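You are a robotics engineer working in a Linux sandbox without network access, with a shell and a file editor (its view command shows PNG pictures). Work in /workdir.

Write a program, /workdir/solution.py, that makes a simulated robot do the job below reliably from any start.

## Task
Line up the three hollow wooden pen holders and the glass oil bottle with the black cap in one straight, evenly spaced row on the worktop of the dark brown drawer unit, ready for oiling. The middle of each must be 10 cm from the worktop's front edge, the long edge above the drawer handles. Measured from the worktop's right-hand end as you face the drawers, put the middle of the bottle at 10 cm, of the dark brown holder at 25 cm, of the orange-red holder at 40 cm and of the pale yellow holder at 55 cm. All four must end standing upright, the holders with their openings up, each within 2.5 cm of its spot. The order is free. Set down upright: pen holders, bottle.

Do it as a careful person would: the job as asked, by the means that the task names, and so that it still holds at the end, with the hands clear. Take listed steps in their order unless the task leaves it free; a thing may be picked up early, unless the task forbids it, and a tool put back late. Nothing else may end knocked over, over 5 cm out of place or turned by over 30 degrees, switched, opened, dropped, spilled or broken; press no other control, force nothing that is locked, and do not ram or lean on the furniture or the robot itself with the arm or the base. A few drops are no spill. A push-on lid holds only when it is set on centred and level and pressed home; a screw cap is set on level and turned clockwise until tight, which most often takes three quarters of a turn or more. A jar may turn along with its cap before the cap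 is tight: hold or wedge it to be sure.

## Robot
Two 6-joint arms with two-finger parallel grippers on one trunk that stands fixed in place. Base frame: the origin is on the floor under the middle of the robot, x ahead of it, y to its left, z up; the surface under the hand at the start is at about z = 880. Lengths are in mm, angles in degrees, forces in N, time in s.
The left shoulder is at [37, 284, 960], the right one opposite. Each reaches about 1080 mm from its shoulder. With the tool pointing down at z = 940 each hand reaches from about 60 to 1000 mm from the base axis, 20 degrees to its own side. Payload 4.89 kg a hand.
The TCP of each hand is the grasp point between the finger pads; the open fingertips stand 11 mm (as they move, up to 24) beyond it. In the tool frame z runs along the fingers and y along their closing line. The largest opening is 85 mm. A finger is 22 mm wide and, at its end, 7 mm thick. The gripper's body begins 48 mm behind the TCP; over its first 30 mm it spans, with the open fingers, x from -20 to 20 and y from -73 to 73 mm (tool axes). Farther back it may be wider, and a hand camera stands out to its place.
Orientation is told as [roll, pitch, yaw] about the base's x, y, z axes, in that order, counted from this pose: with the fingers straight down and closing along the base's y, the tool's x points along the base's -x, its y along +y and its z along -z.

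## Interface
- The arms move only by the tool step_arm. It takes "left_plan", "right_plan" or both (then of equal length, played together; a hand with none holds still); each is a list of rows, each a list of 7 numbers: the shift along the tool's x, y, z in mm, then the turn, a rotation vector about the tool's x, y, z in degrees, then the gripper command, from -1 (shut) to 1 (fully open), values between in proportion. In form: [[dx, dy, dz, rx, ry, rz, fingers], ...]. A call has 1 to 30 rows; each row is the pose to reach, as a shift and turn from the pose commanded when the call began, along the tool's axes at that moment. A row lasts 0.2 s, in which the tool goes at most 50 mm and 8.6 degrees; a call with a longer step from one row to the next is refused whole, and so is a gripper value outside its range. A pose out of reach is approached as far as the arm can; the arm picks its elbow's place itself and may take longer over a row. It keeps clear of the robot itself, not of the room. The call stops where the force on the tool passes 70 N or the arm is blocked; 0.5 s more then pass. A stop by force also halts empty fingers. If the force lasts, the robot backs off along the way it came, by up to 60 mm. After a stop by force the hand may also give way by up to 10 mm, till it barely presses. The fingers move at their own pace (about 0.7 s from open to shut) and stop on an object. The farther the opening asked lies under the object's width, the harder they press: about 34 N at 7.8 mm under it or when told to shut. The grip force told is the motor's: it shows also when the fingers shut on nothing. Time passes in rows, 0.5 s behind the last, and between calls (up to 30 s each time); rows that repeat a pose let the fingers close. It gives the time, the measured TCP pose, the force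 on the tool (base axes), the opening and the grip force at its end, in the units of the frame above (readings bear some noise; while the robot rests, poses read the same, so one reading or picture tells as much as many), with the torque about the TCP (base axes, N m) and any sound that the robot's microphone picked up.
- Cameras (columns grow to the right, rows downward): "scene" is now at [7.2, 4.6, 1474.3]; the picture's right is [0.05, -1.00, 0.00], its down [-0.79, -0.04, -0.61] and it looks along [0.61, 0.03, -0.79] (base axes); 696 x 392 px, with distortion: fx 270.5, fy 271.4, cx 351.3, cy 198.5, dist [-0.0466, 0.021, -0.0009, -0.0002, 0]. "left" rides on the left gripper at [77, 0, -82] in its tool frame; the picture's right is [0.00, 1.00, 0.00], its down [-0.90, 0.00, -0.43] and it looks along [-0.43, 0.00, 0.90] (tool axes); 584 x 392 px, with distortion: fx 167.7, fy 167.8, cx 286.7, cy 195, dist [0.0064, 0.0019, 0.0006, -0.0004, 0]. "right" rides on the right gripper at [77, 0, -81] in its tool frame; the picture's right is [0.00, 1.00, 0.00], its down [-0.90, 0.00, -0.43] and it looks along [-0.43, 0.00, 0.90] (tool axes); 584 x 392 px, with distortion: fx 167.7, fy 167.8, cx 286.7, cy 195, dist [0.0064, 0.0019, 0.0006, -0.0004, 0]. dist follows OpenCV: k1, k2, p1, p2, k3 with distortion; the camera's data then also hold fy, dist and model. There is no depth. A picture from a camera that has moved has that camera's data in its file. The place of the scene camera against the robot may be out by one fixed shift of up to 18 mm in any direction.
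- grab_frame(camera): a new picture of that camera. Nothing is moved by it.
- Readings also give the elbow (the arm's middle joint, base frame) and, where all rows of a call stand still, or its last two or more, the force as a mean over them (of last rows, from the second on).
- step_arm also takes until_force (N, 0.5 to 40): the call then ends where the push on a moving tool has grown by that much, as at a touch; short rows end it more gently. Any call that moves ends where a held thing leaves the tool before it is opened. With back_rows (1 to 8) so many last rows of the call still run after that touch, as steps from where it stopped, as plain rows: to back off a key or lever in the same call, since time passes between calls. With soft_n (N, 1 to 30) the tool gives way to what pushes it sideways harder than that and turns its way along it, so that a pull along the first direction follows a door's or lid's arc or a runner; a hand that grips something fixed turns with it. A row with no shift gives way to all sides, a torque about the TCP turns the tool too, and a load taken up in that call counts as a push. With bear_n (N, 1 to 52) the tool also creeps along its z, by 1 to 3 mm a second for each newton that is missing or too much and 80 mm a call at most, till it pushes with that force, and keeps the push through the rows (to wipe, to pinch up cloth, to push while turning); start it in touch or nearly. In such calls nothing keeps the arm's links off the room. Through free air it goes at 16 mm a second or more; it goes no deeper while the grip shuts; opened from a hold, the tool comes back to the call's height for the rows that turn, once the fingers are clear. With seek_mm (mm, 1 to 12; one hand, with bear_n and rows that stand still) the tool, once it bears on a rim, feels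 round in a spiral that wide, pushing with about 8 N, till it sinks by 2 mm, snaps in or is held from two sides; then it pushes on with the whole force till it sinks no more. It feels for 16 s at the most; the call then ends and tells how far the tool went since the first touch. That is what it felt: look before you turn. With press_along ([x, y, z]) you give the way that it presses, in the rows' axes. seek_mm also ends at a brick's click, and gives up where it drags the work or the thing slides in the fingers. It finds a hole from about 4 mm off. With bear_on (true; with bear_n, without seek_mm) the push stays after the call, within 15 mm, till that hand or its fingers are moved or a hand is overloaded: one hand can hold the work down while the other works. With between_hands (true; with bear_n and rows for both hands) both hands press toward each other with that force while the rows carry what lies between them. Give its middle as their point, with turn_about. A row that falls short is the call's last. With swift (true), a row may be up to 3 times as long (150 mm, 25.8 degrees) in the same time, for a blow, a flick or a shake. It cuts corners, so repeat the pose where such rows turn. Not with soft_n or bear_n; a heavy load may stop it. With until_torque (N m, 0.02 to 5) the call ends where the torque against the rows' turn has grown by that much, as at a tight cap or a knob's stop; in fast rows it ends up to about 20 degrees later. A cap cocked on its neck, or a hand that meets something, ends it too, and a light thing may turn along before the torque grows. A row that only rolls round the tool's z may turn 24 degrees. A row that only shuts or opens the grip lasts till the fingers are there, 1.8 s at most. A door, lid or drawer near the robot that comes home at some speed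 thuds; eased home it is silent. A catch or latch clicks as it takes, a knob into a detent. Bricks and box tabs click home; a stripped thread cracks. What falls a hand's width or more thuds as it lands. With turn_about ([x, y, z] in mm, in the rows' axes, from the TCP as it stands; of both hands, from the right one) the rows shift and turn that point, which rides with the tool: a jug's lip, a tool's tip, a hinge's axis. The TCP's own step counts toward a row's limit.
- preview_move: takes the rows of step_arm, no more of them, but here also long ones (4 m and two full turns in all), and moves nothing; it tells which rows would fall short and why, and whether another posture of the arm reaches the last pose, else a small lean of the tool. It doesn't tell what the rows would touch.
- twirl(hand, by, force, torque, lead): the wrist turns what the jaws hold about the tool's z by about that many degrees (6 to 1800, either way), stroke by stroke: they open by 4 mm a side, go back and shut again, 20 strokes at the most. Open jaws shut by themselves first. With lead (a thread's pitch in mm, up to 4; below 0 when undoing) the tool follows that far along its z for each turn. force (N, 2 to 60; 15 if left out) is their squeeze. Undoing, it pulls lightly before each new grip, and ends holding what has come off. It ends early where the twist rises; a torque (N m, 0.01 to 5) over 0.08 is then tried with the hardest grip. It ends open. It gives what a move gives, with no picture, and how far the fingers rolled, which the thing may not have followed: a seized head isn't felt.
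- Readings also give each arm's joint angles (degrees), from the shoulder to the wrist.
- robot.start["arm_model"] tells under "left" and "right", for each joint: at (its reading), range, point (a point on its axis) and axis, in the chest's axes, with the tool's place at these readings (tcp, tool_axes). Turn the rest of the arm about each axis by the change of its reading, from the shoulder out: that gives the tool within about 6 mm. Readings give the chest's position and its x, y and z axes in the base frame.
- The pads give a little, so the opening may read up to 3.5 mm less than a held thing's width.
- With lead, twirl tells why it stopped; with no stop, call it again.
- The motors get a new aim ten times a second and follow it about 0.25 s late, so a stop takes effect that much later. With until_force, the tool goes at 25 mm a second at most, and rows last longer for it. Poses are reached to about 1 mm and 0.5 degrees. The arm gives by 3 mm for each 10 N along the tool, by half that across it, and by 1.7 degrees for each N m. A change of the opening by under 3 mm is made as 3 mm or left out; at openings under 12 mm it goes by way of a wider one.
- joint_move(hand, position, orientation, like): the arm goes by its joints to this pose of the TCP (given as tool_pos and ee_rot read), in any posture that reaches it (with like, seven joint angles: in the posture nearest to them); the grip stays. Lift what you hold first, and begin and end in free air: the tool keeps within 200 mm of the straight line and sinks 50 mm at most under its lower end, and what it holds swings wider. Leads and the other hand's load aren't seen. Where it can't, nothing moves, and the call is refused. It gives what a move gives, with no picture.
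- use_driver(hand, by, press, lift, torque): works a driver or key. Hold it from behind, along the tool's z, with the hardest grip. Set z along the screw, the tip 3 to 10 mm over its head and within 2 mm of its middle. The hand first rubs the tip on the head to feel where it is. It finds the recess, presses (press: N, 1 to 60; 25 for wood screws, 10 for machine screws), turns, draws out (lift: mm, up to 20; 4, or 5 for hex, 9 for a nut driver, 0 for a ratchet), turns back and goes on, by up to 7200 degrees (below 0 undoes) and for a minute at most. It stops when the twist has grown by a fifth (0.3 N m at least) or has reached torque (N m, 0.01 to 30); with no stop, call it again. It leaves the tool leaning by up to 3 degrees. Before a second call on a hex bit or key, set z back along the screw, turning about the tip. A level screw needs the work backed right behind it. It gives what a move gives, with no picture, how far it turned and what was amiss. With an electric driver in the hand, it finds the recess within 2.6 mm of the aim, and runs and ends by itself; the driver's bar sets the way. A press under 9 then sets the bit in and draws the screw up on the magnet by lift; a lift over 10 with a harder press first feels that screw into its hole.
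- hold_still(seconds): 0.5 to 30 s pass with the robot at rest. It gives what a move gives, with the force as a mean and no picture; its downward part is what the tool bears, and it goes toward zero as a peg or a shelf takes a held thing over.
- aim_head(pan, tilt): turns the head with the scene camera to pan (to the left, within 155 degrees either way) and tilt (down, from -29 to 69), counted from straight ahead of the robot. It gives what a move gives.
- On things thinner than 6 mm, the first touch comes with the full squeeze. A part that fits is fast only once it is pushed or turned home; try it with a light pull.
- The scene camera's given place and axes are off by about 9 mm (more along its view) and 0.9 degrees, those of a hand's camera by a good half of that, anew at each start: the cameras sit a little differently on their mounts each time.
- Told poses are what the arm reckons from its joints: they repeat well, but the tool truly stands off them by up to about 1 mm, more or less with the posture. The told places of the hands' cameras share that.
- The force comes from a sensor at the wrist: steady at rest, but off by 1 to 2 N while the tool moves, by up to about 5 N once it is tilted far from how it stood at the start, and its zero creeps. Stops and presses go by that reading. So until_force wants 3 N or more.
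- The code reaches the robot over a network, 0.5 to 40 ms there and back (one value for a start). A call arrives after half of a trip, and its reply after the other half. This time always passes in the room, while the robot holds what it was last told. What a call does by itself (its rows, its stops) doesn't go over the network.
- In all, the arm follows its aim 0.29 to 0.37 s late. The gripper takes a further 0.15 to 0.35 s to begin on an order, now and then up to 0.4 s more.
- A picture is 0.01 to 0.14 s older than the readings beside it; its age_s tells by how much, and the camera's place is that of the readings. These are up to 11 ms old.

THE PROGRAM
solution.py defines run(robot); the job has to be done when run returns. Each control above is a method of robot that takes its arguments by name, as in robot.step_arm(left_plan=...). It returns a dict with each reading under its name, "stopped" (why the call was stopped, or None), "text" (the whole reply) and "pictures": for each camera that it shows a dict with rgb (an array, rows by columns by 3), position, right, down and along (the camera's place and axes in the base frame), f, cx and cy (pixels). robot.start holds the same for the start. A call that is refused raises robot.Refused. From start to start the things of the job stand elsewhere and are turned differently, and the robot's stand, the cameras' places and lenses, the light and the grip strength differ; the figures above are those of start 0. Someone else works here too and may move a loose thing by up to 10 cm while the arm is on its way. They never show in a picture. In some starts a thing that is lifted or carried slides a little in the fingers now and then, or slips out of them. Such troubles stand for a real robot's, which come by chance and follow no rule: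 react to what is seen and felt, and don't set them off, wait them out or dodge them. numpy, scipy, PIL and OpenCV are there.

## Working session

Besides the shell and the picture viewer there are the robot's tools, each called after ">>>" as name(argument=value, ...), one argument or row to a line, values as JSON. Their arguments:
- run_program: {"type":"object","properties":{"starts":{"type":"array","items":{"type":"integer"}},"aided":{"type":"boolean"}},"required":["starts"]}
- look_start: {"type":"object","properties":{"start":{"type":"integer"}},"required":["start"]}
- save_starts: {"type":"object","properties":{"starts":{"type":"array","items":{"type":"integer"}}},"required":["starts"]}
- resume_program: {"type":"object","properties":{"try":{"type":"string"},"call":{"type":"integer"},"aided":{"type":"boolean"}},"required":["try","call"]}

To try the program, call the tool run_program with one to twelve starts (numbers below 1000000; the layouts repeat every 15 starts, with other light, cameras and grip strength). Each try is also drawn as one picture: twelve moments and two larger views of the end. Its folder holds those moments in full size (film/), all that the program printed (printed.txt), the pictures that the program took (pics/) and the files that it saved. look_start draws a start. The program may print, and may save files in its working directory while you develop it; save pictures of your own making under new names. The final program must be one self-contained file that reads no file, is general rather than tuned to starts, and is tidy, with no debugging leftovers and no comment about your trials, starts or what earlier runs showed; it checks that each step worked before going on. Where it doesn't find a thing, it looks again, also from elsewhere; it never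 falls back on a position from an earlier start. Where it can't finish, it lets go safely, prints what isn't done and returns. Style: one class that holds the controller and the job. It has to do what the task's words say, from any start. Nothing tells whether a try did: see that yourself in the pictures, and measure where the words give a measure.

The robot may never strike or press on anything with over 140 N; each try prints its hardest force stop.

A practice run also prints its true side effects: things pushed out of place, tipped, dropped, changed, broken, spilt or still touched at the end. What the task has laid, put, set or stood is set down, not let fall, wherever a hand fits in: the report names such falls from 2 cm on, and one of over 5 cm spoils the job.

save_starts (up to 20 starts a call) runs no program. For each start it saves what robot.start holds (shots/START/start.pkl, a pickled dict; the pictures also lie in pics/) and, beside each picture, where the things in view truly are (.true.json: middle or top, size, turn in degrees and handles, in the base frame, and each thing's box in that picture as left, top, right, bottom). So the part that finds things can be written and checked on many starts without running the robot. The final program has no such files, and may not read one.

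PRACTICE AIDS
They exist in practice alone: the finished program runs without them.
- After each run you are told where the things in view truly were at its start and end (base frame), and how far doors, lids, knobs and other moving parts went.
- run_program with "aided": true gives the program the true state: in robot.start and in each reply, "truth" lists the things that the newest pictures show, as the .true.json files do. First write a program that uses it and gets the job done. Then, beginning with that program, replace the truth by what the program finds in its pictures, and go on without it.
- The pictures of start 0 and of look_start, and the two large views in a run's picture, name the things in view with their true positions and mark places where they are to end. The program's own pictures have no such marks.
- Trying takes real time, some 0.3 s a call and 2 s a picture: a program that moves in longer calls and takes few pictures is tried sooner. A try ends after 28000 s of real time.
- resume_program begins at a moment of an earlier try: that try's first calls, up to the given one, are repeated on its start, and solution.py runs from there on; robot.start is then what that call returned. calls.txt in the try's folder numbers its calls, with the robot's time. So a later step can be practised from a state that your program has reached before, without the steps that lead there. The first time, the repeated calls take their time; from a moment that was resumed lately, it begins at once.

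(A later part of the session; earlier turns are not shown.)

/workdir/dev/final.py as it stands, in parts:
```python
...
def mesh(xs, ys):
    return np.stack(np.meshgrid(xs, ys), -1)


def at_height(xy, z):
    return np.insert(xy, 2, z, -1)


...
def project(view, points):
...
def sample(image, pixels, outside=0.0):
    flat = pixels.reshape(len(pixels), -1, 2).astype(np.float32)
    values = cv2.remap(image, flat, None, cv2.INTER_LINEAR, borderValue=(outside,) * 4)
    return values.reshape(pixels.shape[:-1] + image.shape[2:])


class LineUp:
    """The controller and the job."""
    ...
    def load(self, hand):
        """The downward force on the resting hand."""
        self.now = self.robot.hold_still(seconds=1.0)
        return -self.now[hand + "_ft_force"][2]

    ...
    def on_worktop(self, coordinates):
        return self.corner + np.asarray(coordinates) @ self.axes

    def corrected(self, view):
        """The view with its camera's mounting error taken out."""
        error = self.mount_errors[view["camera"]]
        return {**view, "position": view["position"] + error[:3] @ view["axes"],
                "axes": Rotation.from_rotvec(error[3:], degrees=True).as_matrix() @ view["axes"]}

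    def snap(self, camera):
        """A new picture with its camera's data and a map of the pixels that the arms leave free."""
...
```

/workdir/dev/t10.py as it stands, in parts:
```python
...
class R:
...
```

```bash
cd /workdir/dev; sed -n 1,58p final.py; echo ...; sed -n '/def sight(/,/def spot(/p' final.py; sed -n '/def next_plan/,$p' final.py; awk 'length>125' final.py | wc -l; wc -l final.py
```

```text
"""Lines up three pen holders and an oil bottle along the front edge of a worktop.

The scene camera finds the worktop; its outline, seen from several sides, then fixes both its place and the
mounting errors of the three cameras. Each thing is found by colour and outline, taken by its wall or its cap,
carried low round the others and set down by touch.

Lengths are in mm and angles in degrees. A pose is [x, y, z, heading, tilt]: the fingers point down, lean by
tilt towards heading and close across it. Worktop coordinates run from the right-hand front corner, first
along the front edge and then towards the back.
"""
from collections import namedtuple

import cv2
import numpy as np
from scipy.optimize import least_squares
from scipy.sparse.csgraph import dijkstra
from scipy.spatial.transform import Rotation

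# The job
SPOTS = {"bottle": (100, 100), "brown": (250, 100), "red": (400, 100), "yellow": (550, 100)}
NAMES = {"bottle": "oil bottle", "brown": "dark brown holder", "red": "orange-red holder", "yellow": "pale yellow holder"}
HOLDERS = ("brown", "red", "yellow")
CLOSE_ENOUGH = 9
MAX_MOVES = 40
STRAY = 130  # how far from its last place a thing is looked for before it counts as missing
UNCHECKED = 20  # the doubt of a place that is yet to be confirmed by a picture

# The worktop and the things
WORKTOP_HEIGHT, WORKTOP_SIZE, WORKTOP_THICKNESS = 880, (1000, 580), 32
FRONT_MARGIN = 5  # the outline seen at the front overhangs the drawers; distances count from this far inside it
SIZES = {"bottle": (30, 161), **dict.fromkeys(HOLDERS, (41, 102))}  # radius, height
CAP_HEIGHT = 153
OPENING = {"bottle": 70, **dict.fromkeys(HOLDERS, 44)}
GRIPPED = {"bottle": (24, 34), **dict.fromkeys(HOLDERS, (6, 22))}
LEAST_WEIGHT = 0.7
# Logarithms against the worktop's colour: red/green, green/blue, the gain of each in shade, darkest and brightest red
COLOURS = {
    "brown": (0.05, -0.02, 0.16, 0.12, -2.6, -0.65),
    "red": (0.25, 0.18, 0.25, 0.22, -2.2, 0.1),
    "yellow": (0.12, 0.28, 0.14, 0.30, -2.0, 0.1),
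    "black": (-0.08, -0.13, 0.02, 0.02, -4.0, -0.95),
    "worktop": (0.0, 0.0, 0.14, 0.08, -0.5, 0.4),
    "wall": (-0.10, -0.13, 0.0, 0.0, -0.6, 0.6),
}
LEAST_COLOUR = {"bottle": 0.6, "brown": 0.3, "red": 0.25, "yellow": 0.4}
LEAST_SHARPNESS = {"bottle": 0.52, "brown": 0.53, "red": 0.47, "yellow": 0.42}

# The robot
SIDES = {"left": 1, "right": -1}
UPPER_ARM, FOREARM, ARM_OFFSET, WRIST, TOOL = 425, 392, 134, 100, 242
DOWN = np.diag([-1.0, 1.0, -1.0])
UP = np.array([0.0, 0.0, 1.0])
TRAVEL_HEIGHT, HOVER, CARRY_HEIGHT = 220, 55, 17
TILTS = (0.0, 10, 20, 30, 40, 45, 54, -15, -30, -45)
# Places for a hand's camera: along, back, height, turn from the way the arm reaches, tilt
VIEWPOINTS = ((200, 230, 300, -80, 0), (330, 230, 300, 80, 0), (330, 260, 250, 0, 30))
LOOKOUTS = ((230, 110, 330, -20, 0), (480, 130, 300, -20, 0), (120, 150, 300, 0, 0),
            (200, 400, 280, 0, 20), (500, 380, 280, 0, 30), (700, 200, 280, 0, 30))
...
    def sight(self, view, name, plan, score):
        """The best match for the thing standing upright, near its last place unless it is missing, or None."""
        last = self.things[name] if np.isfinite(self.doubt[name]) else None
        guesses, peaks = [], score.copy()
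        if last is not None:
            if self.fit_outline(view, name, last, [0])[2] < 0.5:
                return None
            guesses.append(last)
            peaks[norm(plan - last) > STRAY + self.doubt[name]] = 0
        for _ in range(3):
            peak = np.unravel_index(peaks.argmax(), peaks.shape)
            if peaks[peak] > 0.25:
                guesses.append(plan[peak])
            peaks[norm(plan - plan[peak]) < 45] = 0
        matches = []
        for xy in guesses:
            xy, _, _ = self.fit_outline(view, name, xy, np.arange(-24, 25, 1.5))
            xy, sharpness, seen = self.fit_outline(view, name, xy, np.arange(-4, 4.1, 0.5))
            colour = score[norm(plan - xy) < 8].max(initial=0)
            confirms = last is not None and norm(xy - last) < 12
            ease, least_seen = (0.85, 0.5) if confirms else (1, 0.8)
            if sharpness > ease * LEAST_SHARPNESS[name] and colour > ease * LEAST_COLOUR[name] and seen > least_seen:
                eye = view["position"] - np.r_[xy, self.top + SIZES[name][1]]
                doubt = (1 + eye @ eye / max(eye[2], 1) / 120) / seen**2
                matches.append(Sighting(xy, doubt, sharpness + 0.3 * (colour + seen)))
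        return max(matches, key=lambda match: match.merit, default=None)

    def take_in(self, views):
        """Updates the places of the standing things from the views and tells which of them are shown."""
        cell = 5
        plan = self.on_worktop(mesh(np.arange(0, self.size[0], cell), np.arange(0, self.size[1], cell)))
        shown = {}
        for view in map(self.corrected, views):
            for name, score in self.colour_scores(view, plan, cell).items():
                held = self.holding and self.holding.name == name
                if not held and (match := self.sight(view, name, plan, score)):
                    shown.setdefault(name, []).append(match)
        for name, matches in shown.items():
            best = max(matches, key=lambda match: match.merit)
            xy, doubt, _ = min((match for match in matches if norm(match.xy - best.xy) < 25), key=lambda match: match.doubt)
            shift = xy - self.things.get(name, xy)
            if norm(shift) < 3 * doubt + self.doubt[name]:
                xy = xy - shift * doubt**2 / (doubt**2 + self.doubt[name]**2)
                doubt = min(doubt, self.doubt[name])
            self.things[name], self.doubt[name] = xy, doubt
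        return set(shown)

    def look(self, camera):
        return self.take_in([self.snap(camera)])

    def look_round(self, limit):
        """Looks from one place after another until every thing's doubt is under the limit."""
        for viewpoint in LOOKOUTS + VIEWPOINTS:
            for hand in SIDES:
                if max(self.doubt.values()) >= limit and self.visit(hand, viewpoint):
                    self.look(hand)
        return max(self.doubt.values()) < limit

    # ---------------------------------------------------------------- planning

    def spot(self, name):
    def next_plan(self):
        """The easiest move of a thing to its spot; failing that, of the thing most in the way to a free place."""
        def easiest(moves):
            plans = [self.plan(hand, name, goal) for name, goal in moves for hand in SIDES]
            return min(filter(None, plans), key=lambda plan: plan.cost, default=None)

        def room_left_by(name):
            needed = [xy for other in todo if other != name for xy in (self.things[other], self.spot(other))]
            return min((norm(xy - self.things[name]) for xy in needed), default=0)

        todo = self.off_spot()
        if plan := easiest([(name, self.spot(name)) for name in todo]):
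            return plan
        taken = np.array([*self.things.values(), *map(self.spot, SPOTS)])
        free = [xy for xy in sorted(self.places(), key=norm) if norm(taken - xy).min() > 130]
        for name in sorted(self.things, key=room_left_by):
            if room_left_by(name) < 200 and (plan := easiest([(name, xy) for xy in free[:20:4]])):
                self.set_aside.append(name)
                return plan
        return None

    # ---------------------------------------------------------------- the job

    def survey(self):
        """Finds and measures the worktop, with the things on it."""
        self.park(*SIDES)
        for pan in (0, -35, 35, -70, 70):
            self.now = self.robot.aim_head(pan=pan, tilt=45)
            view = self.snap("scene")
            if self.find_worktop(view):
                middle = self.on_worktop(self.size / 2)
                self.now = self.robot.aim_head(pan=float(bearing(middle - view["position"][:2])), tilt=45)
                views = [self.snap("scene")]
                if self.fit_worktop(views, (60, 30, 12)):
                    views += [self.snap(hand) for hand in SIDES for viewpoint in VIEWPOINTS if self.visit(hand, viewpoint)]
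                    if self.fit_worktop(views, (40, 20, 10, 5)):
                        self.take_in(views)
                        return True
                    self.park(*SIDES)
        return False

    def holds(self, plan):
        least, most = GRIPPED[plan.name]
        return least < self.now[plan.hand + "_grip_width"] < most

    def pick_pose(self, plan):
        return self.grasp_pose(plan.name, self.things[plan.name], plan.pick, plan.tilt, plan.wall)

    def approach(self, plan):
        """Brings the open hand over the thing; True if its camera shows the thing still where the plan has it."""
        hand, name = plan.hand, plan.name
        self.park(*set(SIDES) - {hand})
        self.opening[hand] = OPENING[name]
        for low in (False, True):
            hover = raised(self.pick_pose(plan), HOVER)
            if not (self.move(hand, [hover], 25) if low else self.travel(hand, self.aloft(hand, hover))):
                self.failures.append(plan)
                return False
            shown = name in self.look(hand)
            if norm(self.things[name] - plan.route[0]) > 7:
                return False
        if not shown:
            self.doubt[name] = np.inf
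            self.failures.append(plan)
        return shown

    def take(self, plan):
        """Feels down to the grasp, shuts the hand and lifts the thing; True if it is between the fingers."""
        hand, name = plan.hand, plan.name
        pose, aimed_at = self.pick_pose(plan), self.things[name]
        if not self.move(hand, [raised(pose, HOVER), pose], 5, until_force=5):
            return False
        self.look(hand)
        if norm(self.things[name] - aimed_at) > 8:
            return False
        self.tare = self.load(hand)
        self.holding = plan
        self.grip(hand, 0)
        return self.holds(plan) and self.move(hand, [raised(pose, CARRY_HEIGHT)], 6)

    def carry(self, plan):
        """Follows the route leg by leg, as long as the thing hangs free in the fingers and the others stay put."""
        poses, before = self.carry_poses(plan), dict(self.things)
        for first in range(0, len(poses), 7):
            if not self.holds(plan) or self.load(plan.hand) - self.tare < LEAST_WEIGHT:
                print(f"The {NAMES[plan.name]} has slipped; it will be taken anew.")
                return
            self.look("scene")
            if any(norm(self.things[name] - xy) > 15 for name, xy in before.items()):
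                return
            if not self.follow(plan.hand, poses[first:first + 7]):
                return

    def let_go(self, plan):
        """Lowers a held thing until it stands, opens the hand and rises clear."""
        hand, name = plan.hand, plan.name
        if self.holding:
            pose = self.pose(hand)
            standing = self.grasp_pose(name, np.zeros(2), pose[3], plan.tilt, plan.wall)
            self.things[name], self.doubt[name] = pose[:2] - standing[:2], UNCHECKED
            if self.holds(plan):
                self.move(hand, [raised(pose, standing[2] - pose[2] - 8)], 2, until_force=3.5)
            if self.now[hand + "_grip_width"] > 3:
                self.grip(hand, OPENING[name])
            self.holding = None
        self.move(hand, [raised(self.pose(hand), HOVER)], 15)

    def transfer(self, plan):
        if not self.approach(plan):
            return
        if self.take(plan):
            self.carry(plan)
        else:
            self.failures.append(plan)
        self.let_go(plan)
        if plan.name not in self.look(plan.hand):
            self.doubt[plan.name] = np.inf

    def find_missing(self):
        if np.inf in self.doubt.values():
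            self.park(*SIDES)
            self.look("scene")
        return self.look_round(np.inf)

    def inspect(self):
        """Measures the row anew from above, then takes the hands away and looks once more."""
        self.doubt = dict.fromkeys(SPOTS, UNCHECKED)
        if not self.look_round(CLOSE_ENOUGH):
            self.doubt = {name: doubt if doubt < UNCHECKED else np.inf for name, doubt in self.doubt.items()}
        self.park(*SIDES)
        self.look("scene")
        return np.inf not in self.doubt.values() and not self.off_spot()

    def line_up(self):
        for _ in range(MAX_MOVES):
            if not self.find_missing():
                return
            if self.off_spot():
                plan = self.next_plan()
                if plan is None:
                    return
                self.transfer(plan)
            elif self.inspect():
                return

    def report(self):
        for name in SPOTS:
            if self.doubt[name] == np.inf:
                print(f"Not done: the {NAMES[name]} was not found standing on the worktop.")
            else:
                verdict = "Not done" if name in self.off_spot() else "Done"
                print(f"{verdict}: the {NAMES[name]} stands {norm(self.things[name] - self.spot(name)):.0f} mm from its spot.")

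    def run(self):
        try:
            if self.survey():
                self.line_up()
            else:
                print("Not done: the worktop was not found.")
        except self.robot.Refused as refusal:
            print("Stopped, as a call was refused:", refusal)
        if self.holding:
            self.let_go(self.holding)
        self.park(*SIDES)
        self.report()


def run(robot):
    LineUp(robot).run()
10
781 final.py
```

```bash
cd /workdir/dev; cat > t19.py <<'EOF'
from t10 import *
D=pickle.load(open('/workdir/runs/008_start76/shots.pkl','rb')); j=LineUp(R()); j.corner,j.axes,j.top,j.size,j.thickness,j.mount_errors=D['cal']
S=D['shots']; out=[]
for s in (S[1],[s for s in S if s['tag']=='transfer'][1],[s for s in S if s['tag']=='look_round'][0]):
    v=j.corrected(snap(j,s)); X=at_height(j.on_worktop(mesh(np.arange(-30,170,.4),np.arange(90,-50,-.4))),880)
    im=np.clip(sample(v['rgb'],project(v,X)),0,255).astype(np.uint8)[:,:,::-1].copy()
    for vv in (0,10): cv2.line(im,(480,int((90-vv)/.4)),(499,int((90-vv)/.4)),(0,255,0))
    out.append(im)
cv2.imwrite('a.png',np.hstack(out))
EOF
python3 t19.py; awk 'length>120{print FILENAME":"NR": "$0}' final.py | cut -c1-175
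```

```text
final.py:21: NAMES = {"bottle": "oil bottle", "brown": "dark brown holder", "red": "orange-red holder", "yellow": "pale yellow holder"}
final.py:182:         finger = [(half + 3, tip - 8, 12), (half + 5, tip - 22, 13), (half + 9, tip - 38, 16), (half + 15, tip - 56, 22),
final.py:294:                     position=np.array(picture["position"]), axes=np.array([picture[k] for k in ("right", "down", "along")]),
final.py:300:         flat = cv2.undistortPoints(((pixels - view["centre"]) / view["focus"]).reshape(-1, 1, 2), np.eye(3), view["dist"])
final.py:326:             rise = [sum(np.nan_to_num(np.tanh(np.roll(plan, -k, axis) - np.roll(plan, k, axis))).mean(-1) for k in (2, 4)) / 2
final.py:345:         """Rows of outline point, pixel and normal where the picture shows the slab's outline within reach of its estimate."""
final.py:355:             where[..., 2] = (eye[axis] - far) * outward > 0  # where the slab's side shows, its lower edge is the outline
final.py:360:             scale = np.sum((project(view, points[:, 4] + np.r_[outward * self.axes[axis], 0]) - pixels[:, 4]) * normal, -1)
final.py:367:             strength *= np.roll(free, 4, 1) & np.roll(free, -4, 1) & (abs(offsets) < np.clip(reach * abs(scale), 2.5, 36)[:, None])
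final.py:386:             return np.concatenate([np.sum((project(self.corrected(view), self.outline_points(m[:, :3])) - m[:, 3:5]) * m[:, 5:], -1)
final.py:394:         x = np.r_[self.corner, bearing(self.axes[0]), self.top, self.size, self.thickness, np.ravel(list(self.mount_errors.values()))]
final.py:433:         """Shifts the outline of an upright holder or of the cap to the picture's edges: place, sharpness, share in view."""
final.py:448:                 points.append([np.r_[radius * unit(bearing(away) + side * graze), z] for z in np.linspace(low, high, 6)])
final.py:460:         return xy + weights @ shifts / weights.sum(), edge[best, free[best]].sum() / max(free[best].sum(), 1), free[best].mean()
final.py:501:             xy, doubt, _ = min((match for match in matches if norm(match.xy - best.xy) < 25), key=lambda match: match.doubt)
final.py:530:         return self.on_worktop(mesh(np.arange(70, self.size[0] - 60, 35), np.arange(70, self.size[1] - 60, 35)).reshape(-1, 2))
final.py:538:             back, aside, z = 5 * np.clip(tilt / 15, -1, 1), wall * (34 - abs(tilt) / 25), SIZES[name][1] - 8 + abs(tilt) / 9
final.py:574:         return raised(self.grasp_pose(plan.name, xy, plan.pick + s * (plan.drop - plan.pick), plan.tilt, plan.wall), CARRY_HEIGHT)
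final.py:581:         turn, tilt, wall = np.meshgrid(np.arange(-150, 151, 15.0), TILTS, [1] if name == "bottle" else [1, -1], indexing="ij")
final.py:588:             gap = self.clearance(hand, np.array([pose, hover, (hover + high) / 2, high]), OPENING[name], but=name).min(0)
final.py:606:             plan = Plan(hand, name, route, picks[i, k, m], drops[j, k, m], tilt[i, k, m], wall[i, k, m], cost[i, j, k, m])
final.py:647:                     views += [self.snap(hand) for hand in SIDES for viewpoint in VIEWPOINTS if self.visit(hand, viewpoint)]
final.py:764:                 print(f"{verdict}: the {NAMES[name]} stands {norm(self.things[name] - self.spot(name)):.0f} mm from its spot.")
```

View /workdir/dev/a.png

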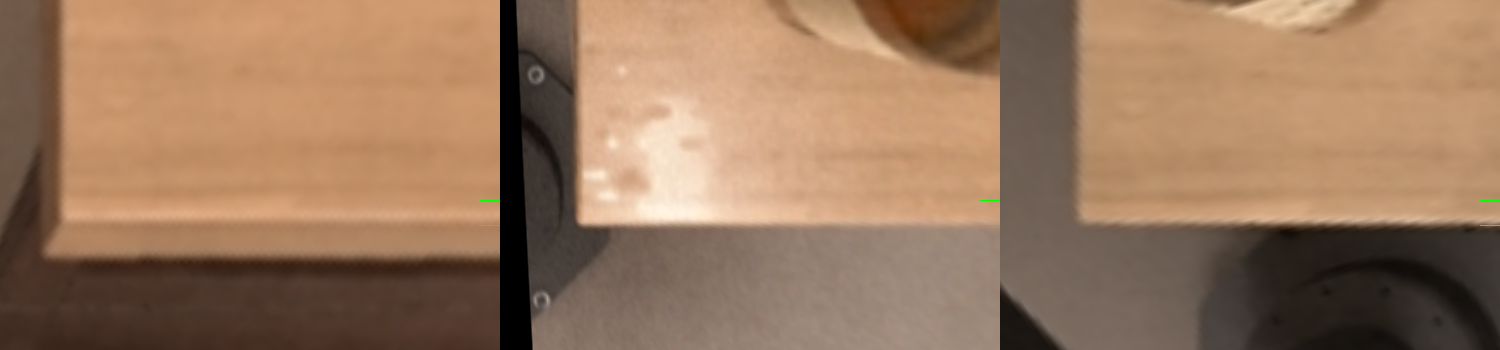

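```bash
cd /workdir; ls; wc -l dev/final.py; sed -n 1,400p dev/final.py
```

```text
dev
pics
runs
shots
solution.py
start0
781 dev/final.py
"""Lines up three pen holders and an oil bottle along the front edge of a worktop.

The scene camera finds the worktop; its outline, seen from several sides, then fixes both its place and the
mounting errors of the three cameras. Each thing is found by colour and outline, taken by its wall or its cap,
carried low round the others and set down by touch.

Lengths are in mm and angles in degrees. A pose is [x, y, z, heading, tilt]: the fingers point down, lean by
tilt towards heading and close across it. Worktop coordinates run from the right-hand front corner, first
along the front edge and then towards the back.
"""
from collections import namedtuple

import cv2
import numpy as np
from scipy.optimize import least_squares
from scipy.sparse.csgraph import dijkstra
from scipy.spatial.transform import Rotation

# The job
SPOTS = {"bottle": (100, 100), "brown": (250, 100), "red": (400, 100), "yellow": (550, 100)}
NAMES = {"bottle": "oil bottle", "brown": "dark brown holder", "red": "orange-red holder", "yellow": "pale yellow holder"}
HOLDERS = ("brown", "red", "yellow")
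CLOSE_ENOUGH = 9
MAX_MOVES = 40
STRAY = 130  # how far from its last place a thing is looked for before it counts as missing
UNCHECKED = 20  # the doubt of a place that is yet to be confirmed by a picture

# The worktop and the things
WORKTOP_HEIGHT, WORKTOP_SIZE, WORKTOP_THICKNESS = 880, (1000, 580), 32
FRONT_MARGIN = 5  # the outline seen at the front overhangs the drawers; distances count from this far inside it
SIZES = {"bottle": (30, 161), **dict.fromkeys(HOLDERS, (41, 102))}  # radius, height
CAP_HEIGHT = 153
OPENING = {"bottle": 70, **dict.fromkeys(HOLDERS, 44)}
GRIPPED = {"bottle": (24, 34), **dict.fromkeys(HOLDERS, (6, 22))}
LEAST_WEIGHT = 0.7
# Logarithms against the worktop's colour: red/green, green/blue, the gain of each in shade, darkest and brightest red
COLOURS = {
    "brown": (0.05, -0.02, 0.16, 0.12, -2.6, -0.65),
    "red": (0.25, 0.18, 0.25, 0.22, -2.2, 0.1),
    "yellow": (0.12, 0.28, 0.14, 0.30, -2.0, 0.1),
    "black": (-0.08, -0.13, 0.02, 0.02, -4.0, -0.95),
    "worktop": (0.0, 0.0, 0.14, 0.08, -0.5, 0.4),
    "wall": (-0.10, -0.13, 0.0, 0.0, -0.6, 0.6),
}
LEAST_COLOUR = {"bottle": 0.6, "brown": 0.3, "red": 0.25, "yellow": 0.4}
LEAST_SHARPNESS = {"bottle": 0.52, "brown": 0.53, "red": 0.47, "yellow": 0.42}

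# The robot
SIDES = {"left": 1, "right": -1}
UPPER_ARM, FOREARM, ARM_OFFSET, WRIST, TOOL = 425, 392, 134, 100, 242
DOWN = np.diag([-1.0, 1.0, -1.0])
UP = np.array([0.0, 0.0, 1.0])
TRAVEL_HEIGHT, HOVER, CARRY_HEIGHT = 220, 55, 17
TILTS = (0.0, 10, 20, 30, 40, 45, 54, -15, -30, -45)
# Places for a hand's camera: along, back, height, turn from the way the arm reaches, tilt
VIEWPOINTS = ((200, 230, 300, -80, 0), (330, 230, 300, 80, 0), (330, 260, 250, 0, 30))
LOOKOUTS = ((230, 110, 330, -20, 0), (480, 130, 300, -20, 0), (120, 150, 300, 0, 0),
            (200, 400, 280, 0, 20), (500, 380, 280, 0, 30), (700, 200, 280, 0, 30))

Sighting = namedtuple("Sighting", "xy doubt merit")
Plan = namedtuple("Plan", "hand name route pick drop tilt wall cost")  # pick and drop are headings


def norm(v):
    return np.linalg.norm(v, axis=-1)


def unit(degrees):
    a = np.radians(degrees)
    return np.stack([np.cos(a), np.sin(a)], -1)


def bearing(v):
    return np.degrees(np.arctan2(v[..., 1], v[..., 0]))


def mesh(xs, ys):
    return np.stack(np.meshgrid(xs, ys), -1)


def at_height(xy, z):
    return np.insert(xy, 2, z, -1)


def raised(pose, by):
    return pose + [0, 0, by, 0, 0]


def tool_axes(poses):
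    angles = np.reshape(poses[..., 3:] * [1, -1], (-1, 2))
    turn = Rotation.from_euler("ZY", angles, degrees=True).as_matrix()
    return np.reshape(turn @ DOWN, poses.shape[:-1] + (3, 3))


def steps(keys, length, turn=6.0):
    """Poses that lead from the first key through the others, at most length and turn apart."""
    keys = np.array(keys, float)
    d = np.diff(keys, axis=0)
    at = np.r_[0, np.cumsum(np.maximum(norm(d[:, :3]) / length, norm(d[:, 3:]) / turn) + 1e-6)]
    s = np.linspace(0, at[-1], int(np.ceil(at[-1])) + 1)[1:]
    return np.stack([np.interp(s, at, k) for k in keys.T], -1)


def project(view, points):
    local = (points - view["position"]) @ view["axes"].T
    xy = local[..., :2] / np.maximum(local[..., 2:], 1e-3)
    r2 = np.minimum(np.sum(xy * xy, -1, keepdims=True), 6)
    k1, k2, p1, p2, k3 = view["dist"]
    bent = xy * (1 + r2 * (k1 + r2 * (k2 + r2 * k3)) + 2 * (xy @ [p2, p1])[..., None]) + r2 * [p2, p1]
    return np.clip(bent * view["focus"] + view["centre"], -1e4, 1e4)


def sample(image, pixels, outside=0.0):
    flat = pixels.reshape(len(pixels), -1, 2).astype(np.float32)
    values = cv2.remap(image, flat, None, cv2.INTER_LINEAR, borderValue=(outside,) * 4)
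    return values.reshape(pixels.shape[:-1] + image.shape[2:])


class LineUp:
    """The controller and the job."""

    def __init__(self, robot):
        self.robot = robot
        self.now = robot.start
        chest = np.array(robot.start["chest position"])
        self.base = {hand: chest + robot.start["arm_model"][hand]["point"][0] for hand in SIDES}
        self.opening = dict.fromkeys(SIDES, 85.0)
        self.holding = None  # the plan under which a hand is shut on a thing
        self.tare = 0.0
        self.failures = []  # plans whose hold did not work
        self.set_aside = []  # things moved out of the way; they go to their spots last
        self.mount_errors = {camera: np.zeros(6) for camera in ("scene", *SIDES)}
        self.top, self.size, self.thickness = WORKTOP_HEIGHT, np.array(WORKTOP_SIZE, float), WORKTOP_THICKNESS
        self.corner = self.axes = None
        self.things = {}  # name: where it was last seen
        self.doubt = dict.fromkeys(SPOTS, np.inf)  # how far off that may be; infinite for a missing thing

    # ---------------------------------------------------------------- the arm's shape

    def axes_now(self, hand):
        return Rotation.from_euler("xyz", self.now[hand + "_ee_rot"], degrees=True).as_matrix() @ DOWN

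    def pose(self, hand):
        """The hand's present pose, its heading unwound as far as the wrist is."""
        axes, joints = self.axes_now(hand), self.now[hand + "_joint angles"]
        wound = SIDES[hand] * (joints[6] - joints[0])
        heading = wound + (bearing(axes[:, 1]) - 90 - wound + 180) % 360 - 180
        tilt = np.degrees(np.arctan2(axes[:2, 2] @ unit(heading), -axes[2, 2]))
        return np.r_[self.now[hand + "_tool_pos"], heading, tilt]

    def rest_pose(self, hand):
        return np.r_[self.base[hand][:2] + [290, 0], self.base[hand][2] + 290, 0, 0]

    def posture(self, hand, poses, opening):
        """Whether the arm reaches each pose with ease, and the centres and radii of balls that cover it there."""
        side, base = SIDES[hand], self.base[hand]
        axes = tool_axes(poses)
        tcp, z = poses[..., :3], axes[..., 2]
        wrist = tcp - TOOL * z
        reach = wrist - base
        swing = bearing(reach) + side * np.degrees(np.arcsin(np.minimum(ARM_OFFSET / norm(reach[..., :2]), 1)))
        out = at_height(unit(swing), 0)
        across = np.cross(UP, out)
        link = np.cross(z, across)
        square = norm(link)
        link /= square[..., None]
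        inward = -side * ARM_OFFSET * across
        end = wrist - WRIST * link - inward
        r, h = np.sum((end - base) * out, -1), end[..., 2] - base[2]
        bend = np.arccos(np.clip((r * r + h * h - UPPER_ARM**2 - FOREARM**2) / (2 * UPPER_ARM * FOREARM), -1, 1))
        lean = np.arctan2(r, h) - np.arctan2(FOREARM * np.sin(bend), UPPER_ARM + FOREARM * np.cos(bend))
        elbow = base + UPPER_ARM * (np.sin(lean)[..., None] * out + np.cos(lean)[..., None] * UP)
        roll = np.arctan2(np.sum(link * axes[..., 1], -1), -np.sum(link * axes[..., 0], -1))
        easy = (bend > np.radians(18)) & (bend < np.radians(150)) & (abs(roll) < np.radians(165)) & (square > 0.6)

        balls = [(base + inward + t * (elbow - base), 65) for t in np.linspace(0, 1, 7)]
        balls += [(elbow + t * (end - elbow), 65 if t in (0, 1) else 52) for t in np.linspace(0, 1, 8)]
        balls += [(elbow + inward / 2, 70), (elbow + 1.2 * inward, 70), (end + inward / 2, 55), (end + inward, 62),
                  (wrist, 62), (wrist + 60 * z, 50)]
        gripper = [(0, 0, -135, 46), (0, 0, -95, 42), (0, 0, -68, 26), (77, 0, -92, 33), (45, 0, -120, 28)]
        half, tip = opening / 2, 24 - 13 * (opening / 85) ** 2
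        finger = [(half + 3, tip - 8, 12), (half + 5, tip - 22, 13), (half + 9, tip - 38, 16), (half + 15, tip - 56, 22),
                  (half / 2 + 33, -68, 27), (35, -85, 28)]
        gripper += [(0, s * y, depth, radius) for y, depth, radius in finger for s in (-1, 1)]
        balls += [(tcp + axes @ np.array(part[:3], float), part[3]) for part in gripper]
        return easy, np.stack([c for c, _ in balls], -2), np.array([r for _, r in balls], float)

    def clearance(self, hand, poses, opening, but=None):
        """The arm's least gap to the worktop, the wall behind it, the things and the resting other arm."""
        easy, centres, radii = self.posture(hand, poses, opening)
        local = (centres[..., :2] - self.corner) @ self.axes.T
        height = centres[..., 2] - self.top
        outside = norm(np.maximum(np.maximum(-local, local - self.size), 0))
        gap = np.minimum(self.size[1] - local[..., 1], np.hypot(outside, np.maximum(height, 0)))
        for name, xy in self.things.items():
            if name != but:
                radius, tall = SIZES[name]
                beside = np.maximum(norm(centres[..., :2] - xy) - radius, 0)
                gap = np.minimum(gap, np.hypot(beside, np.maximum(height - tall, 0)))
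        other, = set(SIDES) - {hand}
        _, its_centres, its_radii = self.posture(other, self.rest_pose(other), 85)
        squares = np.sum(centres**2, -1)[..., None] - 2 * centres @ its_centres.T + np.sum(its_centres**2, -1)
        gap = np.minimum(gap, (np.sqrt(np.maximum(squares, 0)) - its_radii).min(-1))
        return np.where(easy, (gap - radii).min(-1), -np.inf)

    def aloft(self, hand, poses):
        """The poses raised above all things, and drawn in as far as the arm's reach asks."""
        poses = np.array(poses, float)
        poses[..., 2] = np.maximum(poses[..., 2], self.top + TRAVEL_HEIGHT)
        inward = -unit(bearing(poses[..., :2] - self.base[hand][:2]))
        for _ in range(12):
            far = ~self.posture(hand, raised(poses, 15), 85)[0]
            if not far.any():
                break
            poses[..., :2] += 15 * inward * far[..., None]
        return poses

    # ---------------------------------------------------------------- moving

    def follow(self, hand, poses, **options):
        """Plays the poses as rows; False if the arm was stopped or fell short."""
        for first in range(0, len(poses), 30):
            part = np.array(poses[first:first + 30])
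            axes = self.axes_now(hand)
            rows = np.c_[(part[:, :3] - self.now[hand + "_tool_pos"]) @ axes,
                         Rotation.from_matrix(axes.T @ tool_axes(part)).as_rotvec(degrees=True),
                         np.full(len(part), self.opening[hand] / 42.5 - 1)]
            self.now = self.robot.step_arm(**{hand + "_plan": rows.tolist()}, **options)
            if self.now["stopped"] or norm(self.pose(hand)[:3] - part[-1, :3]) > 10:
                return False
        return True

    def move(self, hand, keys, step=38, **options):
        poses = steps([self.pose(hand), *keys], step)
        return self.follow(hand, [*poses, poses[-1]], **options)

    def grip(self, hand, opening):
        self.opening[hand] = opening
        self.follow(hand, [self.pose(hand)])

    def load(self, hand):
        """The downward force on the resting hand."""
        self.now = self.robot.hold_still(seconds=1.0)
        return -self.now[hand + "_ft_force"][2]

    def travel(self, hand, target):
        """Takes the empty hand to the target above the things, by the first way that has room enough."""
        here = self.pose(hand)
        a, b = self.aloft(hand, here), self.aloft(hand, target)
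        shoulder = self.base[hand][:2]
        via = shoulder + 560 * unit(bearing((a[:2] + b[:2]) / 2 - shoulder) - 10 * SIDES[hand])
        ways = [[a, b, target]]
        ways += [[a, np.r_[via, self.top + 260, heading, 0], b, target] for heading in (a[3], b[3], (a[3] + b[3]) / 2)]
        gaps = [min(self.clearance(hand, steps([here, *way], 20), self.opening[hand]).min(), 15) for way in ways]
        return self.move(hand, ways[int(np.argmax(gaps))])

    def park(self, *hands):
        for hand in hands:
            rest = self.rest_pose(hand)
            if norm(self.pose(hand) - rest) > 15:
                if self.corner is None:
                    self.move(hand, [raised(self.pose(hand), max(rest[2] - self.pose(hand)[2], 0)), rest])
                else:
                    self.travel(hand, rest)

    def visit(self, hand, viewpoint):
        """Takes the hand's camera to a viewpoint; False if the arm has no room there."""
        along, back, height, turn, tilt = viewpoint
        xy = self.on_worktop([along, back])
        pose = self.aloft(hand, np.r_[xy, self.top + height, bearing(xy - self.base[hand][:2]) + turn, tilt])
        if self.clearance(hand, pose, self.opening[hand]) < 10:
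            return False
        self.park(*set(SIDES) - {hand})
        return self.travel(hand, pose)

    # ---------------------------------------------------------------- pictures

    def on_worktop(self, coordinates):
        return self.corner + np.asarray(coordinates) @ self.axes

    def corrected(self, view):
        """The view with its camera's mounting error taken out."""
        error = self.mount_errors[view["camera"]]
        return {**view, "position": view["position"] + error[:3] @ view["axes"],
                "axes": Rotation.from_rotvec(error[3:], degrees=True).as_matrix() @ view["axes"]}

    def snap(self, camera):
        """A new picture with its camera's data and a map of the pixels that the arms leave free."""
        picture = self.robot.grab_frame(camera=camera)["pictures"][camera]
        rgb = picture["rgb"].astype(np.float32)
        red, green, blue = np.moveaxis(rgb, -1, 0)
        rgb[..., 0] = np.where(red > 250, np.clip(green**2 / (blue + 1), red, 400), red)  # clipped red is extrapolated
        view = dict(camera=camera, rgb=rgb, log=np.log(cv2.GaussianBlur(rgb, (0, 0), 0.8) + 4),
                    position=np.array(picture["position"]), axes=np.array([picture[k] for k in ("right", "down", "along")]),
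                    focus=np.array([picture["f"], picture["fy"]]), centre=np.array([picture["cx"], picture["cy"]]),
                    dist=np.array(picture["dist"], float))
        true = self.corrected(view)
        rows, columns = rgb.shape[:2]
        pixels = mesh(np.arange(1, columns, 3.0), np.arange(1, rows, 3.0))
        flat = cv2.undistortPoints(((pixels - view["centre"]) / view["focus"]).reshape(-1, 1, 2), np.eye(3), view["dist"])
        rays = at_height(flat[:, 0], 1) @ true["axes"]
        rays /= norm(rays)[:, None]
        hidden = np.zeros(len(rays), bool)
        for hand in SIDES:
            _, centres, radii = self.posture(hand, self.pose(hand), self.now[hand + "_grip_width"])
            away = norm(centres - true["position"])
            apart = away > radii + 20
            hidden |= (rays @ (centres - true["position"])[apart].T > np.sqrt(away[apart]**2 - radii[apart]**2)).any(1)
        view["free"] = cv2.resize(1 - hidden.reshape(pixels.shape[:2]).astype(np.float32), (columns, rows))
        return view

    # ---------------------------------------------------------------- the worktop

    def find_worktop(self, view):
        """Looks for a rectangle of the worktop's size that is warmer and brighter than all round it."""
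        features = np.dstack([(view["log"][..., 0] - view["log"][..., 2]) / 0.1, view["log"][..., 0] / 0.3])
        features[view["free"] < 0.5] = np.nan
        cell = 10.0
        grid = mesh(*[np.arange(-1000, 1001, cell)] * 2)
        middle = view["position"][:2] + 700 * unit(bearing(view["axes"][2]))
        long, deep = np.round(self.size / cell).astype(int)
        fits = []
        for angle in np.arange(0, 180, 2.0):
            axes = unit(np.array([angle, angle - 90]))
            plan = sample(features, project(view, at_height(middle + grid @ axes, self.top)), np.nan)
            rise = [sum(np.nan_to_num(np.tanh(np.roll(plan, -k, axis) - np.roll(plan, k, axis))).mean(-1) for k in (2, 4)) / 2
                    for axis in (0, 1)]
            edge, end = cv2.blur(rise[0], (long, 1), anchor=(0, 0)), cv2.blur(rise[1], (1, deep), anchor=(0, 0))
            score = (edge[:-deep, :-long] - edge[deep:, :-long] + end[:-deep, :-long] - end[:-deep, long:]) / 4
            at = np.unravel_index(score.argmax(), score.shape)
            fits.append((score[at], middle + (grid[at] + self.size / 2) @ axes, axes))
        score, centre, axes = max(fits, key=lambda fit: fit[0])
        if score < 0.42:
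            return False
        self.axes = axes * np.sign((centre - view["position"][:2]) @ axes[1])
        self.corner = centre - self.size / 2 @ self.axes
        return True

    def outline_points(self, where):
        """Points of the slab, each given as shares of its length, depth and thickness."""
        xy = self.on_worktop(where[..., :2] * self.size)
        return np.concatenate([xy, self.top - where[..., 2:] * self.thickness], -1)

    def edge_marks(self, view, reach):
        """Rows of outline point, pixel and normal where the picture shows the slab's outline within reach of its estimate."""
        view = self.corrected(view)
        eye = (view["position"][:2] - self.corner) @ self.axes.T / self.size
        offsets = np.arange(-40, 40.1, 0.5)
        marks = []
        for axis, far in np.ndindex(2, 2):
            outward = 2 * far - 1
            along = np.arange(40, self.size[1 - axis] - 30, 30.0)[:, None] + np.linspace(-15, 15, 9)
            where = np.zeros(along.shape + (3,))
            where[..., axis], where[..., 1 - axis] = far, along / self.size[1 - axis]
            where[..., 2] = (eye[axis] - far) * outward > 0  # where the slab's side shows, its lower edge is the outline
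            points = self.outline_points(where)
            pixels = project(view, points)
            tangent = pixels[:, -1] - pixels[:, 0]
            normal = tangent[:, ::-1] * [1, -1] / (norm(tangent)[:, None] + 1e-9)
            scale = np.sum((project(view, points[:, 4] + np.r_[outward * self.axes[axis], 0]) - pixels[:, 4]) * normal, -1)
            normal *= np.sign(scale)[:, None]
            strips = pixels[:, :, None] + offsets[:, None] * normal[:, None, None]
            log, rgb = sample(view["log"], strips).mean(1), sample(view["rgb"], strips).mean(1)
            free = sample(view["free"], strips).min(1) > 0.9
            drop = np.roll(log, 3, 1) - np.roll(log, -3, 1)
            strength = (drop[..., 0] - drop[..., 2]) / 0.1 + drop[..., 0] / 0.15
            strength *= np.roll(free, 4, 1) & np.roll(free, -4, 1) & (abs(offsets) < np.clip(reach * abs(scale), 2.5, 36)[:, None])
            slope = norm(np.roll(rgb, 1, 1) - np.roll(rgb, -1, 1)) ** 2
            for k, at in enumerate(strength.argmax(1)):
                if strength[k, at] > 0.8 and free[k, len(offsets) // 2]:
                    offset = np.average(offsets[at - 3:at + 4], weights=slope[k, at - 3:at + 4] + 1e-6)
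                    marks.append([*where[k, 4], *(pixels[k, 4] + offset * normal[k]), *normal[k]])
        return np.reshape(marks, (-1, 7))

    def fit_worktop(self, views, reaches):
        """Fits the slab and the cameras' mounting errors to its outline in the views; False if they disagree."""
        expected = np.r_[0, 0, 0, WORKTOP_HEIGHT, WORKTOP_SIZE, WORKTOP_THICKNESS, np.zeros(18)]
        leeway = np.r_[[np.inf] * 3, 1.5, 1.5, 1.5, 2, [12, 12, 12, 0.8, 0.8, 0.8], [3, 3, 4, 0.4, 0.4, 0.4] * 2]

        def adopt(x):
            self.corner, self.axes = x[:2], unit(np.array([x[2], x[2] - 90]))
            self.top, self.size, self.thickness = x[3], x[4:6], x[6]
            self.mount_errors = dict(zip(self.mount_errors, x[7:].reshape(-1, 6)))

        def pixels_off():
            return np.concatenate([np.sum((project(self.corrected(view), self.outline_points(m[:, :3])) - m[:, 3:5]) * m[:, 5:], -1)
                                   for view, m in zip(views, marks)])

        def misfit(x):
            adopt(x)
            off = pixels_off() / max(reach / 12, 0.6)
            return np.r_[np.sign(off) * np.sqrt(np.log1p(off**2)), (x - expected) / leeway]

        x = np.r_[self.corner, bearing(self.axes[0]), self.top, self.size, self.thickness, np.ravel(list(self.mount_errors.values()))]
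        for reach in reaches:
            marks = [self.edge_marks(view, reach) for view in views]
            x = least_squares(misfit, x, x_scale=np.minimum(leeway, 5), max_nfev=25).x
            adopt(x)
        return np.sum(abs(pixels_off()) < 1) > 25 * len(views)
```

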